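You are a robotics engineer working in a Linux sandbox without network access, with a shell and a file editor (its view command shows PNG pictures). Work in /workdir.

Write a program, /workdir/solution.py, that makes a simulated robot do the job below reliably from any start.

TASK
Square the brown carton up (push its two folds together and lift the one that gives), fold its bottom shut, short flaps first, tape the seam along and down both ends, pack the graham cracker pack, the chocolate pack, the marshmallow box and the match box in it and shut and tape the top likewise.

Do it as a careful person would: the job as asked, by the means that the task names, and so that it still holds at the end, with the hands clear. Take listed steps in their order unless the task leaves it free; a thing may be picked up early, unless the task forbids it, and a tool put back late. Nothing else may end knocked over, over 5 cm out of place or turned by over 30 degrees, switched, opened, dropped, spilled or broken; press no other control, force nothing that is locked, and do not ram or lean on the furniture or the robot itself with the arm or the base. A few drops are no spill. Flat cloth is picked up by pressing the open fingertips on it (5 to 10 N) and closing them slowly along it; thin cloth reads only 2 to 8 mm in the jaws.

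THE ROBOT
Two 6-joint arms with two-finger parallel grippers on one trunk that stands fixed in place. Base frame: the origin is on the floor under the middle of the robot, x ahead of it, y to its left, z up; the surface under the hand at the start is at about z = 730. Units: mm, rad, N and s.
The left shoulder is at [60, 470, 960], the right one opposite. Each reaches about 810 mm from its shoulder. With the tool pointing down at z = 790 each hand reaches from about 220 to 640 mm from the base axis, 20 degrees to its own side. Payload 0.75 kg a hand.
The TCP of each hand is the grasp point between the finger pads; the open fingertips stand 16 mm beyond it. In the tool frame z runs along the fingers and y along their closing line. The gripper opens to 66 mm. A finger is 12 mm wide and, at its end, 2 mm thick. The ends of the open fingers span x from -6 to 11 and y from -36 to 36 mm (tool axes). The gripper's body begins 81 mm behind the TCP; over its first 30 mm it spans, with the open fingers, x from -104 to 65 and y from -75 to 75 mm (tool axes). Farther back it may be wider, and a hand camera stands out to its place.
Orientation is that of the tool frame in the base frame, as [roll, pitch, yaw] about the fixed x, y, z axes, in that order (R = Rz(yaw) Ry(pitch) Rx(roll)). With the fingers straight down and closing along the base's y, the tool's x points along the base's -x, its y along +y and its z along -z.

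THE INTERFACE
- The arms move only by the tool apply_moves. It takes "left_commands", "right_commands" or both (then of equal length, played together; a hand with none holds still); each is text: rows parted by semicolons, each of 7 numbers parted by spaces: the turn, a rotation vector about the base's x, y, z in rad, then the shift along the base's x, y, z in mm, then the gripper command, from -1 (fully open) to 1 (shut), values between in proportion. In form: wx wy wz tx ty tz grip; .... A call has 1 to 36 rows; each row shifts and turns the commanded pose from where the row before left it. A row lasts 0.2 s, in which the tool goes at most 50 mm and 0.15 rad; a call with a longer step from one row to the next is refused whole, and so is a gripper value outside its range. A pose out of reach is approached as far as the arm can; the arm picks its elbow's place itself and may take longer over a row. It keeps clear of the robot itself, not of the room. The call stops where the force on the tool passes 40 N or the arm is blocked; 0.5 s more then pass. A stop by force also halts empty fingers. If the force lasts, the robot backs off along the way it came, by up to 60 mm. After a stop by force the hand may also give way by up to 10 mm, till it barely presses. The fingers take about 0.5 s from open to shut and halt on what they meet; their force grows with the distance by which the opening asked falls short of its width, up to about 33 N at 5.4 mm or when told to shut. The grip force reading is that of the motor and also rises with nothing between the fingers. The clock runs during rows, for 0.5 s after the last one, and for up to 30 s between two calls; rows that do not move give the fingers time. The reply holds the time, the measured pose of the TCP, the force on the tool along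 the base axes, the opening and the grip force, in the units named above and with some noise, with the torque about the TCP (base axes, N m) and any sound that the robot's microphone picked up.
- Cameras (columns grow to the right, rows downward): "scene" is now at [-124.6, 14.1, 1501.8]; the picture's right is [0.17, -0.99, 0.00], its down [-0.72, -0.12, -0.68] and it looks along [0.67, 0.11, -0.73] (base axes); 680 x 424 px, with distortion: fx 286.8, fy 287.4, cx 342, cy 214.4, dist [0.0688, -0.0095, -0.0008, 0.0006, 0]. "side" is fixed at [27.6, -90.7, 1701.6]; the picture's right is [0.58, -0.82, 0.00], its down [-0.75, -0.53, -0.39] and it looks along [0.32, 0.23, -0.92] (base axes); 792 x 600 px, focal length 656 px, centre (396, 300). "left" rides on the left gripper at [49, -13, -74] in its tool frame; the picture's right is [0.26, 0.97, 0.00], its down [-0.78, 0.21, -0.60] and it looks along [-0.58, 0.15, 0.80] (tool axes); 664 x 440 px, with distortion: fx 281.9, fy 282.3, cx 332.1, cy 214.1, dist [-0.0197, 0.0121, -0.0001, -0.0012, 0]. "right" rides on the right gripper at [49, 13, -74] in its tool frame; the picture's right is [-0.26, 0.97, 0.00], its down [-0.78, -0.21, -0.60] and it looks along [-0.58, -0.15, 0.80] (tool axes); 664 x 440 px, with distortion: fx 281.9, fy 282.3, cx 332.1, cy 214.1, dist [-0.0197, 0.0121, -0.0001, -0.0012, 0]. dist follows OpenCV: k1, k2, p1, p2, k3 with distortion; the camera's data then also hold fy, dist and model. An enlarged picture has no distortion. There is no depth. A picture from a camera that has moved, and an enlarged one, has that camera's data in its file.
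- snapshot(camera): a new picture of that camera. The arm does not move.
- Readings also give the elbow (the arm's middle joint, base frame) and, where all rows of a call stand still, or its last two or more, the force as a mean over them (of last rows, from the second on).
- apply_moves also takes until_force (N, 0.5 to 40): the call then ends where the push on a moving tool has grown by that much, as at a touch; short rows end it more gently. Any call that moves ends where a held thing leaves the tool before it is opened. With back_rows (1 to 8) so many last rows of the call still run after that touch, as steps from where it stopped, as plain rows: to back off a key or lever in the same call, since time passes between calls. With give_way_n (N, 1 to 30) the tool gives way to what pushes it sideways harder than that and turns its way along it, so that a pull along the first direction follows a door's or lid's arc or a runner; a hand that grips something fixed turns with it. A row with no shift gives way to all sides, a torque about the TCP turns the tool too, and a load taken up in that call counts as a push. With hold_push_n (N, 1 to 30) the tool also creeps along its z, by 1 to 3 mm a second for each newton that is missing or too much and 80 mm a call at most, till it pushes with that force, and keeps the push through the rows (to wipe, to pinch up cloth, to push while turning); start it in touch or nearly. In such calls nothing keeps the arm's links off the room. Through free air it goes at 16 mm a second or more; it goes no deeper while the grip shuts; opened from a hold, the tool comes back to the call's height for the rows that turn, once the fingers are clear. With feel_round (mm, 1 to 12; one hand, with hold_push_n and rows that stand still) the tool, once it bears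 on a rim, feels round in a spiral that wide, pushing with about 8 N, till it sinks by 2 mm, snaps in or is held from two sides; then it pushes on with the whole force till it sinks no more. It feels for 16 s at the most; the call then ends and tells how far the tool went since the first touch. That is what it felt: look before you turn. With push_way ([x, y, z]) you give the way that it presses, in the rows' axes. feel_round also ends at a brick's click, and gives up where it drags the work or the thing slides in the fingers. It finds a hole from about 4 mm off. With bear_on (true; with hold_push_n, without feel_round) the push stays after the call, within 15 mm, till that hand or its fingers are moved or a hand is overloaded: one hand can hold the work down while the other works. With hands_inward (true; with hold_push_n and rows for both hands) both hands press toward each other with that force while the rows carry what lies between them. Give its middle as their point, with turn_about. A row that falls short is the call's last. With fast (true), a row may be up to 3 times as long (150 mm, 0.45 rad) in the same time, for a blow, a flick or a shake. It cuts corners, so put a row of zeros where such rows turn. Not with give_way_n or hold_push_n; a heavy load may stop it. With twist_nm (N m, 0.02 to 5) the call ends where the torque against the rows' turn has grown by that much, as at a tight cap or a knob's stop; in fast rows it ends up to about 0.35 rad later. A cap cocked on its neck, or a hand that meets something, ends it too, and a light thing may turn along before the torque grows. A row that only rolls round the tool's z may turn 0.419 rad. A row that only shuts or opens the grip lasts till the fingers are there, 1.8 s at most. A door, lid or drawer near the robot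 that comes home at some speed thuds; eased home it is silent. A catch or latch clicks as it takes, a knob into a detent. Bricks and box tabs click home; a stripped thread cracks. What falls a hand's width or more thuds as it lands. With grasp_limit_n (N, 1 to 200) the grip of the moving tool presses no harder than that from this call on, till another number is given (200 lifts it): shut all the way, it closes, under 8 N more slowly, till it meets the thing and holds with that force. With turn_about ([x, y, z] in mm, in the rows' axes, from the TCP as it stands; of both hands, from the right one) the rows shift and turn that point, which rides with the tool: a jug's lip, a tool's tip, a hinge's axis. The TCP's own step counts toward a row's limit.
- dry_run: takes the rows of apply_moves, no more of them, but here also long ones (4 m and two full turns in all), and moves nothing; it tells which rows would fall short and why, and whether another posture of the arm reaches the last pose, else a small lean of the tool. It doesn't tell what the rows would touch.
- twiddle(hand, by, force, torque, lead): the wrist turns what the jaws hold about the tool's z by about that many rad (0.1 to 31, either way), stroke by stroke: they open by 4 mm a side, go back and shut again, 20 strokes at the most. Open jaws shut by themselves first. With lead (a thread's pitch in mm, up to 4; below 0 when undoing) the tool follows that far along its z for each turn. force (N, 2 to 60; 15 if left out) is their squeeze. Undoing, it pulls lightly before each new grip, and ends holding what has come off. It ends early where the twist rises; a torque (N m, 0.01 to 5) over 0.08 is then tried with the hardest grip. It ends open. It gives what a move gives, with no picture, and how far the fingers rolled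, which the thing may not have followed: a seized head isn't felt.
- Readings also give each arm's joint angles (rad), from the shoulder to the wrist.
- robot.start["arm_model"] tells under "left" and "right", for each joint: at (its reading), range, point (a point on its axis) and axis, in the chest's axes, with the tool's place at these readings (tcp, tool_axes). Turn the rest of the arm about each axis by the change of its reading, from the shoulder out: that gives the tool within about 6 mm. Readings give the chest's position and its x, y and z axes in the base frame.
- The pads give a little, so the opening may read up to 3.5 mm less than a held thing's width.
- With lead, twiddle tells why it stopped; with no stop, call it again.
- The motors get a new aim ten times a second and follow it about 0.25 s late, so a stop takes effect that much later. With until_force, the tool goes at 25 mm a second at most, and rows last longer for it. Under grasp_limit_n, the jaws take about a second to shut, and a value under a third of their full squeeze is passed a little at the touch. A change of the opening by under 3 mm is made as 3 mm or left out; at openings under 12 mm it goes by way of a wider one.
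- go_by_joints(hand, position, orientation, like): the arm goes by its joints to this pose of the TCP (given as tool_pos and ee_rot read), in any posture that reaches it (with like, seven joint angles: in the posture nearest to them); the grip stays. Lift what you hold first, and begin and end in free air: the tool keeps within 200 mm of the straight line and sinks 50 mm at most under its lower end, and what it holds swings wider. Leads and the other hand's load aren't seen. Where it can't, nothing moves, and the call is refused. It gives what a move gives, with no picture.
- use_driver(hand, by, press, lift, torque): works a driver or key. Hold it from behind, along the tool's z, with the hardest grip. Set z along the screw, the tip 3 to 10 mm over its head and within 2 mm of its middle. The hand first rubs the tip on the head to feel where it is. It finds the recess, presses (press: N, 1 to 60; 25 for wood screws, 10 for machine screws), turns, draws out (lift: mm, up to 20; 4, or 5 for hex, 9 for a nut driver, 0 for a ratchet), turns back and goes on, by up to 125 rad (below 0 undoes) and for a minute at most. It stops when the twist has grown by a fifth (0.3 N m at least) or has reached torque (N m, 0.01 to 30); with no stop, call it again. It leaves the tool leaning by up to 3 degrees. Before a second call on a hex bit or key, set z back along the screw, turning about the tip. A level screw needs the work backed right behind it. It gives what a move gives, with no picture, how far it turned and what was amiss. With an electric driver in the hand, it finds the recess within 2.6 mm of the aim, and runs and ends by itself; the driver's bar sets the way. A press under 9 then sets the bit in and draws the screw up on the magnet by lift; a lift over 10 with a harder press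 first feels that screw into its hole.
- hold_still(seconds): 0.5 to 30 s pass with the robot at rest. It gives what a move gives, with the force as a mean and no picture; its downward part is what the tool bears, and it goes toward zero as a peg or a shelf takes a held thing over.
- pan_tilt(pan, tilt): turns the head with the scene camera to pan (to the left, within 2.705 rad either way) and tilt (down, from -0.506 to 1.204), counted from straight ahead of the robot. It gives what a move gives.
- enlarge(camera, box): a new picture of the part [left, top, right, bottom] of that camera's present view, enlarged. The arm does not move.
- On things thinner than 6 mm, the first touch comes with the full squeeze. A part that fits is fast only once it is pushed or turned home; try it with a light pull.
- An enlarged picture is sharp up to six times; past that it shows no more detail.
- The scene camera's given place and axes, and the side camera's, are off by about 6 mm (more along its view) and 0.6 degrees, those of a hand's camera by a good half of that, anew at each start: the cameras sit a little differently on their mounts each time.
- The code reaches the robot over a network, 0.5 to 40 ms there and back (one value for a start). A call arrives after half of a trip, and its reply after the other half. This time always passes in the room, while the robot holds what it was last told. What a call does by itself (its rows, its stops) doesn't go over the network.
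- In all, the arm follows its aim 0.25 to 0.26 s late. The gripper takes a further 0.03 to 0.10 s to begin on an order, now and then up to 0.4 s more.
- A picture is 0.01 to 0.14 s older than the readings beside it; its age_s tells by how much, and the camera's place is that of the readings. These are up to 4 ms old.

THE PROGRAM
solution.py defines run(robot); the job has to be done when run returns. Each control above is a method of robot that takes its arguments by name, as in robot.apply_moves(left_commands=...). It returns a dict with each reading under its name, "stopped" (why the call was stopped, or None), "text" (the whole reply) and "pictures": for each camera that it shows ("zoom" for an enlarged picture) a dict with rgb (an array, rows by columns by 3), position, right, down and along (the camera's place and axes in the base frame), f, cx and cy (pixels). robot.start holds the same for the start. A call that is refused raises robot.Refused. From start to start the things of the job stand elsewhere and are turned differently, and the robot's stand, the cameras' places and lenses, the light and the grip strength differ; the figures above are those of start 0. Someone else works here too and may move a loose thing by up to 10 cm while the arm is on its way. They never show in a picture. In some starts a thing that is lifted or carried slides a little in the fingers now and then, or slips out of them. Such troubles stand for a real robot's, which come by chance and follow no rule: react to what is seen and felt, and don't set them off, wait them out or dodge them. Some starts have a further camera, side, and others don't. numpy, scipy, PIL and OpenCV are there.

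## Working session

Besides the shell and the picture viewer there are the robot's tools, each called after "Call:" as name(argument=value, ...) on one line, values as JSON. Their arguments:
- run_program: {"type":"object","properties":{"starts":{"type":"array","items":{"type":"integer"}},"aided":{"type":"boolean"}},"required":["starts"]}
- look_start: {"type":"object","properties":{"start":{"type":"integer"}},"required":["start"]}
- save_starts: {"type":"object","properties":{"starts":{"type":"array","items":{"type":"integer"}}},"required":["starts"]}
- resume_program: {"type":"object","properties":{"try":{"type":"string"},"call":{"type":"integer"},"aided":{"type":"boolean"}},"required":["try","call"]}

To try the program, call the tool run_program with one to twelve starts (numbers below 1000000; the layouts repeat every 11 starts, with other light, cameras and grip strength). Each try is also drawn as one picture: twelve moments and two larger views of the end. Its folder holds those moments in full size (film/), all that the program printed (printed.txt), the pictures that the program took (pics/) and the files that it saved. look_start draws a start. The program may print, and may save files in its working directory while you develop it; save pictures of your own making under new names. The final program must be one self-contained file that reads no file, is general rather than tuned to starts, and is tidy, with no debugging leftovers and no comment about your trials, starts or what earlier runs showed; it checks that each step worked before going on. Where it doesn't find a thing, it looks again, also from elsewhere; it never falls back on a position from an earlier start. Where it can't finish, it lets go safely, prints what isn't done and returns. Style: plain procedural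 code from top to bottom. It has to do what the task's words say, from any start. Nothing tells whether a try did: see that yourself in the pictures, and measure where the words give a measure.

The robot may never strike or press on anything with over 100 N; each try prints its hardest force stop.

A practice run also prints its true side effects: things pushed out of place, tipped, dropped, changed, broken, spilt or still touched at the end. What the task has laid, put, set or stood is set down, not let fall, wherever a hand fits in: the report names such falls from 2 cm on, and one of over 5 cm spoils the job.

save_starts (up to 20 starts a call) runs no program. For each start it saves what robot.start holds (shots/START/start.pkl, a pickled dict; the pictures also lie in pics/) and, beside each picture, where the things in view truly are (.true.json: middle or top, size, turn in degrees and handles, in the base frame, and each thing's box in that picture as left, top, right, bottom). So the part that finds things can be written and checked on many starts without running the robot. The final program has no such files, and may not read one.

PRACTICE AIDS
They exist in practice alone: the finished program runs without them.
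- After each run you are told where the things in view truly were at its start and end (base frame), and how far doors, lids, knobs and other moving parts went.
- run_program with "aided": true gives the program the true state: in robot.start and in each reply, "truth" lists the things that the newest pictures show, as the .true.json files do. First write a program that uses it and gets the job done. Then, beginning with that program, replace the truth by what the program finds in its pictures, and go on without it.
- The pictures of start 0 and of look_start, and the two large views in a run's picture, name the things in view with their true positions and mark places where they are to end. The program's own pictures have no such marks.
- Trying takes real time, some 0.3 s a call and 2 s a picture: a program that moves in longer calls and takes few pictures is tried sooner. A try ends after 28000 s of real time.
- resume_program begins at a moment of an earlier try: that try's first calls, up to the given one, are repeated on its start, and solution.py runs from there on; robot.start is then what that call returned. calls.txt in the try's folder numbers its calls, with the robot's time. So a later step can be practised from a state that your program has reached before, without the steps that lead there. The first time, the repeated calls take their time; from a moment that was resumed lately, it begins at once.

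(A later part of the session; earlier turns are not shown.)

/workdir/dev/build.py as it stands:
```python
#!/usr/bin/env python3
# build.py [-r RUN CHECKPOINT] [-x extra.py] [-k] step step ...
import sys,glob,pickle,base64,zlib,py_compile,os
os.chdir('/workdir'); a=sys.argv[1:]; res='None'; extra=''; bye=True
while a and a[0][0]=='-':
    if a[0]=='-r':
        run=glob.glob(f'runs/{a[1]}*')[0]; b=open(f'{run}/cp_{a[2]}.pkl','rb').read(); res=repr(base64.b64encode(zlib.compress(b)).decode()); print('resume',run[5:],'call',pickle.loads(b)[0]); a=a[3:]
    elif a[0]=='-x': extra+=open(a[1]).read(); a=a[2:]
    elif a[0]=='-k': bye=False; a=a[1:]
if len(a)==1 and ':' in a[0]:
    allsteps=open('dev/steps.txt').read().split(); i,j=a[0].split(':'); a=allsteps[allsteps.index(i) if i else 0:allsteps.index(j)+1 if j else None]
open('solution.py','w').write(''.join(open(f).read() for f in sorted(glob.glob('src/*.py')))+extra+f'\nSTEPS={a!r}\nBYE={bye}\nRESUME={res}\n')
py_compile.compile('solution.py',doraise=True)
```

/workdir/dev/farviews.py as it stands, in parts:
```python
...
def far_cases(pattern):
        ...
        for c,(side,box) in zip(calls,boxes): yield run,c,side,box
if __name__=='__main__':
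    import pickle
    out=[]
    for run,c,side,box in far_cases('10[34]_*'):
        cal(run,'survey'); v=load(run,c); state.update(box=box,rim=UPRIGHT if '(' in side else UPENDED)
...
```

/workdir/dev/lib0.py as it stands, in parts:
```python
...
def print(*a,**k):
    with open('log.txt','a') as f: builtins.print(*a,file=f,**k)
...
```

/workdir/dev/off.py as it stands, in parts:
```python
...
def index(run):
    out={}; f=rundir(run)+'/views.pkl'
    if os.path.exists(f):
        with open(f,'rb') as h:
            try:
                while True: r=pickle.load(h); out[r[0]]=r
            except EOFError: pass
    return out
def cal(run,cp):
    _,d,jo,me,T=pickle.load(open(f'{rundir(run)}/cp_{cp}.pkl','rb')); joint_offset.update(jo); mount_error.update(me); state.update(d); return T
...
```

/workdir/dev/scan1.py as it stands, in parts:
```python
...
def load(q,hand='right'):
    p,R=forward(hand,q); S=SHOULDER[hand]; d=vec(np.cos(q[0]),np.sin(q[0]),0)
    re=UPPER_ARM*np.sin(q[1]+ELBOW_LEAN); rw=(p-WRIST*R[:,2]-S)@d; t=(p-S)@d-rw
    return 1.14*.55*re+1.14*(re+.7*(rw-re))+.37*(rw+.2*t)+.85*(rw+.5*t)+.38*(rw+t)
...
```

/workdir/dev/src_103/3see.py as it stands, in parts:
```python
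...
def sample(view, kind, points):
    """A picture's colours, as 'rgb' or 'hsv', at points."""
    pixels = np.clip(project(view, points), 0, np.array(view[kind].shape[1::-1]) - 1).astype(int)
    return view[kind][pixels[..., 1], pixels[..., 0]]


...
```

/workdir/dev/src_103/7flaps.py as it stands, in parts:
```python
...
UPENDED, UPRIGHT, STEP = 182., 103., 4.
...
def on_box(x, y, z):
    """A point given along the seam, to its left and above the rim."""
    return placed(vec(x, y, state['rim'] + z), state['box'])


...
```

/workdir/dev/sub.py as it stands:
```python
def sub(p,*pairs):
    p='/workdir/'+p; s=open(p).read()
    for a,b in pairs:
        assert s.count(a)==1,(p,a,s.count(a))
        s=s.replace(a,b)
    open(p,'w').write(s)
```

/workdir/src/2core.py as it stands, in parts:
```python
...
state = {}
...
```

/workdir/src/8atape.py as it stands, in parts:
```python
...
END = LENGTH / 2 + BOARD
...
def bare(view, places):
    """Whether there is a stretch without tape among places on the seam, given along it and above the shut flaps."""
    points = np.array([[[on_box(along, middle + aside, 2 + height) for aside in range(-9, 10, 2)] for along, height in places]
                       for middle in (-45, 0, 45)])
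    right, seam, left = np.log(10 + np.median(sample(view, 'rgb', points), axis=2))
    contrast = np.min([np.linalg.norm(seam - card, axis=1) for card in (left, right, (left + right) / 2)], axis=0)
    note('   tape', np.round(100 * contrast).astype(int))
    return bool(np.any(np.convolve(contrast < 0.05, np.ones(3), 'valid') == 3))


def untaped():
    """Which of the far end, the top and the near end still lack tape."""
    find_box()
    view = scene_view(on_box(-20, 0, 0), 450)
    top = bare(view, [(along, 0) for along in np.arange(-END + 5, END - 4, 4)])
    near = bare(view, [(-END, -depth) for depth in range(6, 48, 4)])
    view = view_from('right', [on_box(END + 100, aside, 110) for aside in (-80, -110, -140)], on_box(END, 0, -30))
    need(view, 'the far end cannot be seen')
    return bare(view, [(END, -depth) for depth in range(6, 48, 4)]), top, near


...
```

View /workdir/pics/m.png

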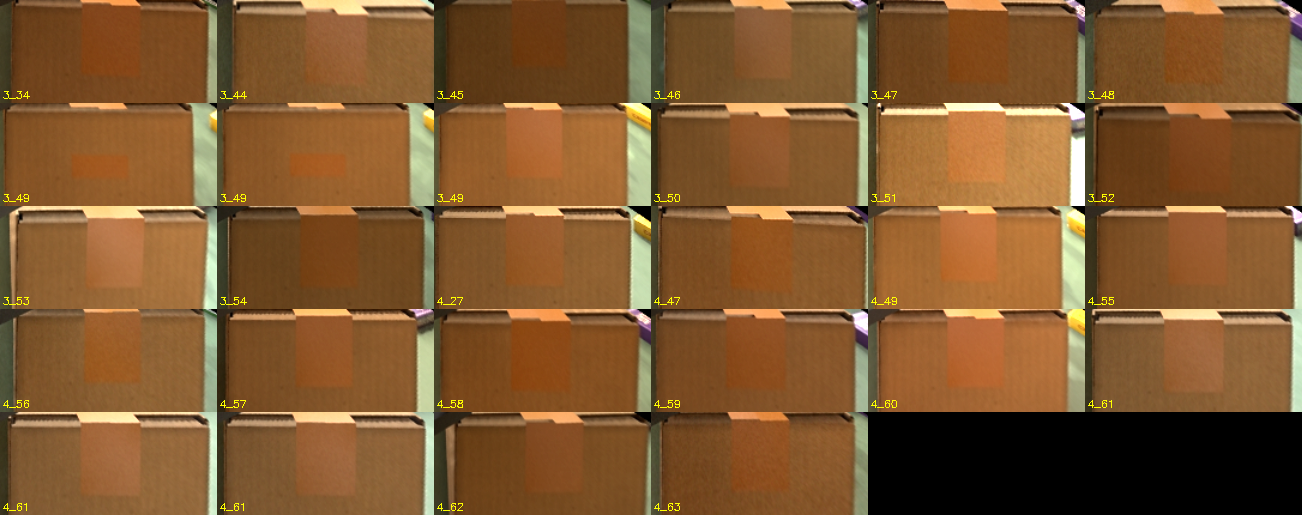

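```bash
cd /workdir; python3 - <<'E'
import pickle,numpy as np
out=pickle.load(open('/tmp/far.pkl','rb'))
def prof(im,depths=range(6,48,4)):
    P=[]
    for d in depths:
        row=im[d+6-1:d+6+2].astype(float)
        P.append([np.log(10+np.median(row[:,90+m-9:90+m+10].reshape(-1,3),axis=0)) for m in(-45,0,45)])
    return np.array(P)
for run,c,side,im in out:
    P=prof(im); D=P[:,1]-(P[:,0]+P[:,2])/2; red=100*(D[:,0]-D[:,1]); old=100*np.min([np.linalg.norm(P[:,1]-c,axis=1) for c in (P[:,0],P[:,2],(P[:,0]+P[:,2])/2)],axis=0)
    L=prof(im,(68,72,76)); E=L[:,1]-(L[:,0]+L[:,2])/2
    w=lambda v:min(v[i:i+3].max() for i in range(len(v)-2))
    print(run[2:].replace('start',''),'up' if '(' in side else 'dn','old %.0f red %.1f min %.1f | below %.1f'%(w(old),w(red),red.min(),np.abs(100*(E[:,0]-E[:,1])).max()),end=' ;  ')
E
```

```text
3_34 dn old 12 red 11.2 min 9.9 | below 1.8 ;  3_34 up old 32 red 14.1 min 13.5 | below 17.8 ;  3_44 dn old 7 red 6.2 min 4.9 | below 0.9 ;  3_44 up old 26 red 15.8 min 15.0 | below 19.2 ;  3_45 dn old 15 red 12.7 min 9.9 | below 2.4 ;  3_45 up old 34 red 15.9 min 13.9 | below 20.4 ;  3_46 dn old 6 red 5.6 min 4.4 | below 2.7 ;  3_46 up old 22 red 15.8 min 13.9 | below 16.6 ;  3_47 dn old 22 red 12.5 min 10.3 | below 1.7 ;  3_47 up old 36 red 15.8 min 3.3 | below 18.7 ;  3_47 up old 40 red 15.8 min 15.2 | below 21.3 ;  3_48 dn old 17 red 12.0 min 9.5 | below 1.9 ;  3_48 up old 33 red 14.7 min 14.1 | below 20.1 ;  3_49 dn old 4 red -0.7 min -1.4 | below 0.7 ;  3_49 dn old 5 red -0.5 min -1.0 | below 0.7 ;  3_49 dn old 7 red 5.0 min 4.0 | below 1.6 ;  3_49 up old 29 red 16.4 min 15.3 | below 17.2 ;  3_49 up old 25 red 16.6 min 15.6 | below 17.5 ;  3_49 up old 24 red 14.7 min 14.4 | below 17.8 ;  3_49 up old 24 red 15.8 min 14.8 | below 17.8 ;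  3_50 dn old 7 red 8.9 min 7.6 | below 0.5 ;  3_50 up old 19 red 15.2 min 13.9 | below 19.2 ;  3_51 dn old 10 red 7.8 min 7.2 | below 0.7 ;  3_51 up old 20 red 14.1 min 13.2 | below 20.2 ;  3_52 dn old 9 red 6.5 min 6.0 | below 3.7 ;  3_52 up old 28 red 17.5 min 14.2 | below 22.3 ;  3_52 up old 30 red 16.4 min 14.9 | below 20.5 ;  3_53 dn old 7 red 4.8 min 3.6 | below 1.2 ;  3_53 up old 23 red 15.4 min 14.5 | below 17.1 ;  3_54 dn old 16 red 12.1 min 10.2 | below 1.8 ;  3_54 up old 29 red 13.5 min 12.4 | below 14.2 ;  4_27 dn old 10 red 9.7 min 7.8 | below 0.7 ;  4_27 up old 2 red -0.5 min -1.2 | below 19.4 ;  4_27 up old 25 red 15.6 min 13.9 | below 21.7 ;  4_47 dn old 20 red 11.2 min 10.8 | below 1.2 ;  4_47 up old 38 red 15.7 min 14.9 | below 19.6 ;  4_49 dn old 7 red 7.1 min 6.1 | below 0.9 ;  4_49 up old 31 red 16.9 min 16.1 | below 18.4 ;  4_55 dn old 8 red 9.4 min 7.6 | below 0.3 ;  4_55 up old 22 red 15.3 min 14.2 | below 17.1 ;  4_56 dn old 16 red 11.6 min 11.0 | below 1.4 ;  4_56 up old 32 red 15.8 min 15.4 | below 18.1 ;  4_57 dn old 9 red 10.3 min 9.5 | below 0.2 ;  4_57 up old 26 red 15.9 min 15.9 | below 22.1 ;  4_58 dn old 20 red 11.7 min 10.8 | below 1.5 ;  4_58 up old 39 red 16.4 min 14.3 | below 18.3 ;  4_59 dn old 15 red 11.1 min 10.3 | below 1.5 ;  4_59 up old 30 red 14.9 min 12.3 | below 19.6 ;  4_60 dn old 7 red 8.5 min 7.0 | below 0.9 ;  4_60 up old 34 red 18.1 min 17.0 | below 18.8 ;  4_61 dn old 10 red 8.0 min 6.9 | below 1.2 ;  4_61 dn old 9 red 7.7 min 7.3 | below 1.8 ;  4_61 dn old 9 red 8.0 min 7.3 | below 2.2 ;  4_61 up old 20 red 15.1 min 14.8 | below 20.9 ;  4_61 up old 19 red 15.4 min 13.9 | below 20.3 ;  4_62 dn old 7 red 8.3 min 7.3 | below 0.8 ;  4_62 up old 20 red 13.0 min 12.2 | below 17.4 ;  4_63 dn old 11 red 9.8 min 8.5 | below 0.7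 ;  4_63 up old 32 red 17.6 min 15.6 | below 22.2 ;  
```

```bash
cd /workdir; cat > /tmp/t4.py <<'E'
exec(open('/workdir/dev/farviews.py').read().split("if __name__")[0])
def score(view,places,side=45):
    points = np.array([[[on_box(along, middle + aside, 2 + height) for aside in range(-9, 10, 2)] for along, height in places] for middle in (-side, 0, side)])
    c=np.log(10+sample(view,'rgb',points).astype(float)); r=np.median(c[...,0]-c[...,1],axis=2)
    w=lambda v:round(100*min(v[i:i+3].max() for i in range(len(v)-2)),1)
    return w(r[1]-(r[0]+r[2])/2),w(r[1]-np.maximum(r[0],r[2]))
R={'far':[],'near':[],'top':[]}
for run,c,side,box in far_cases('10[34]_*'):
    cal(run,'survey'); ix=index(run); state.update(box=box,rim=UPRIGHT if '(' in side else UPENDED); tag=run[2:].replace('start','')+'ud'['(' not in side]
    v=load(run,c); R['far'].append((*score(v,[(END,-d) for d in range(6,56,4)],40),tag))
    s=max(k for k,r in ix.items() if k<c and r[1]=='scene'); v=load(run,s)
    R['near'].append((*score(v,[(-END,-d) for d in range(6,56,4)],40),tag)); R['top'].append((*score(v,[(a,0) for a in np.arange(-END+5,END-4,4)],40),tag))
for k,v in R.items(): print(k,[(float(a),float(b),t) for a,b,t in sorted(v,key=lambda r:r[1])[:16]])
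E
python3 -W ignore /tmp/t4.py
```

```text
far [(-1.0, -1.0, '4_27u'), (-0.4, -0.7, '3_49d'), (-0.1, -0.2, '3_49d'), (4.5, 4.2, '3_53d'), (5.3, 4.4, '3_49d'), (5.5, 4.9, '3_46d'), (6.1, 5.2, '3_44d'), (8.1, 6.6, '3_51d'), (7.6, 6.6, '4_62d'), (7.1, 6.7, '4_49d'), (7.5, 7.2, '3_52d'), (7.9, 7.7, '4_61d'), (7.9, 7.7, '4_61d'), (8.4, 7.9, '4_61d'), (8.4, 8.1, '3_50d'), (8.9, 8.1, '4_55d')]
near [(-0.5, -1.8, '3_49u'), (0.0, -0.6, '3_49u'), (-0.3, -0.4, '4_61u'), (0.3, -0.2, '3_49u'), (0.1, -0.1, '3_47u'), (0.3, 0.1, '3_52u'), (0.5, 0.2, '4_61d'), (0.6, 0.2, '4_61d'), (6.6, 6.5, '3_49d'), (7.2, 7.1, '3_49d'), (11.6, 11.3, '4_49d'), (18.3, 15.8, '3_49d'), (17.6, 17.5, '3_45u'), (18.5, 17.8, '3_51u'), (18.3, 17.8, '4_57u'), (18.8, 18.7, '4_27u')]
top [(21.1, 19.1, '3_46d'), (20.9, 19.1, '4_60d'), (21.1, 19.4, '4_58u'), (20.6, 19.5, '4_60u'), (21.6, 19.6, '3_46u'), (20.5, 19.6, '3_49d'), (20.6, 19.7, '3_49d'), (20.7, 19.8, '4_58d'), (20.1, 19.9, '3_49d'), (20.4, 19.9, '4_49d'), (21.0, 19.9, '4_63u'), (20.9, 20.0, '3_49u'), (21.2, 20.2, '3_49u'), (20.8, 20.5, '3_53u'), (21.0, 20.6, '3_52u'), (20.9, 20.7, '3_34u')]
```

```bash
cd /workdir; python3 - <<'E'
exec(open('/workdir/dev/sub.py').read())
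sub('src/8atape.py',
('''    """Whether there is a stretch without tape among places on the seam, given along it and above the shut flaps."""
''','''    """Whether a stretch of the seam is no redder than the card beside it; places are given along it and above the shut flaps."""
'''),
('''                       for middle in (-45, 0, 45)])
    right, seam, left = np.log(10 + np.median(sample(view, 'rgb', points), axis=2))
    contrast = np.min([np.linalg.norm(seam - card, axis=1) for card in (left, right, (left + right) / 2)], axis=0)
''','''                       for middle in (-40, 0, 40)])
    colours = np.log(10. + sample(view, 'rgb', points))
    right, seam, left = np.median(colours[..., 0] - colours[..., 1], axis=2)
    contrast = seam - np.maximum(left, right)
'''),
("contrast < 0.05","contrast < 0.022"),
("(-END, -depth) for depth in range(6, 48, 4)","(-END, -depth) for depth in range(6, 56, 4)"),
("(END, -depth) for depth in range(6, 48, 4)","(END, -depth) for depth in range(6, 56, 4)"))
E
python3 dev/build.py : ; python3 -W ignore dev/mock.py 8 2>&1 | cut -c1-200; cat > /tmp/t5.py <<'E'
exec(open('/workdir/dev/farviews.py').read().split("if __name__")[0])
for run,c,side,box in far_cases('104_start[26][71]'):
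    cal(run,'survey'); ix=index(run); state.update(box=box,rim=UPRIGHT if '(' in side else UPENDED)
    note=lambda *a:0
    v=load(run,c); a=bare(v,[(END,-d) for d in range(6,56,4)])
    v=load(run,max(k for k,r in ix.items() if k<c and r[1]=='scene'))
    print(run,side,a,bare(v,[(a,0) for a in np.arange(-END+5,END-4,4)]),bare(v,[(-END,-d) for d in range(6,56,4)]))
E
python3 -W ignore /tmp/t5.py
```

```text
8 ok 441 moves 1047.3 s
   tight: fold_short/r r588 j0.27 d204; set_upright/r r589 j0.24 d15; carry/l r594 j0.14 d38; stow/l r594 j0.15 d85;
104_start27 tape_seam False False False
104_start27 tape_seam(*[]) True False False
104_start27 tape_seam(*[]) False False False
104_start61 tape_seam False False True
104_start61 tape_seam False False True
104_start61 tape_seam False False False
104_start61 tape_seam(*[]) False False True
104_start61 tape_seam(*[]) False False False
```

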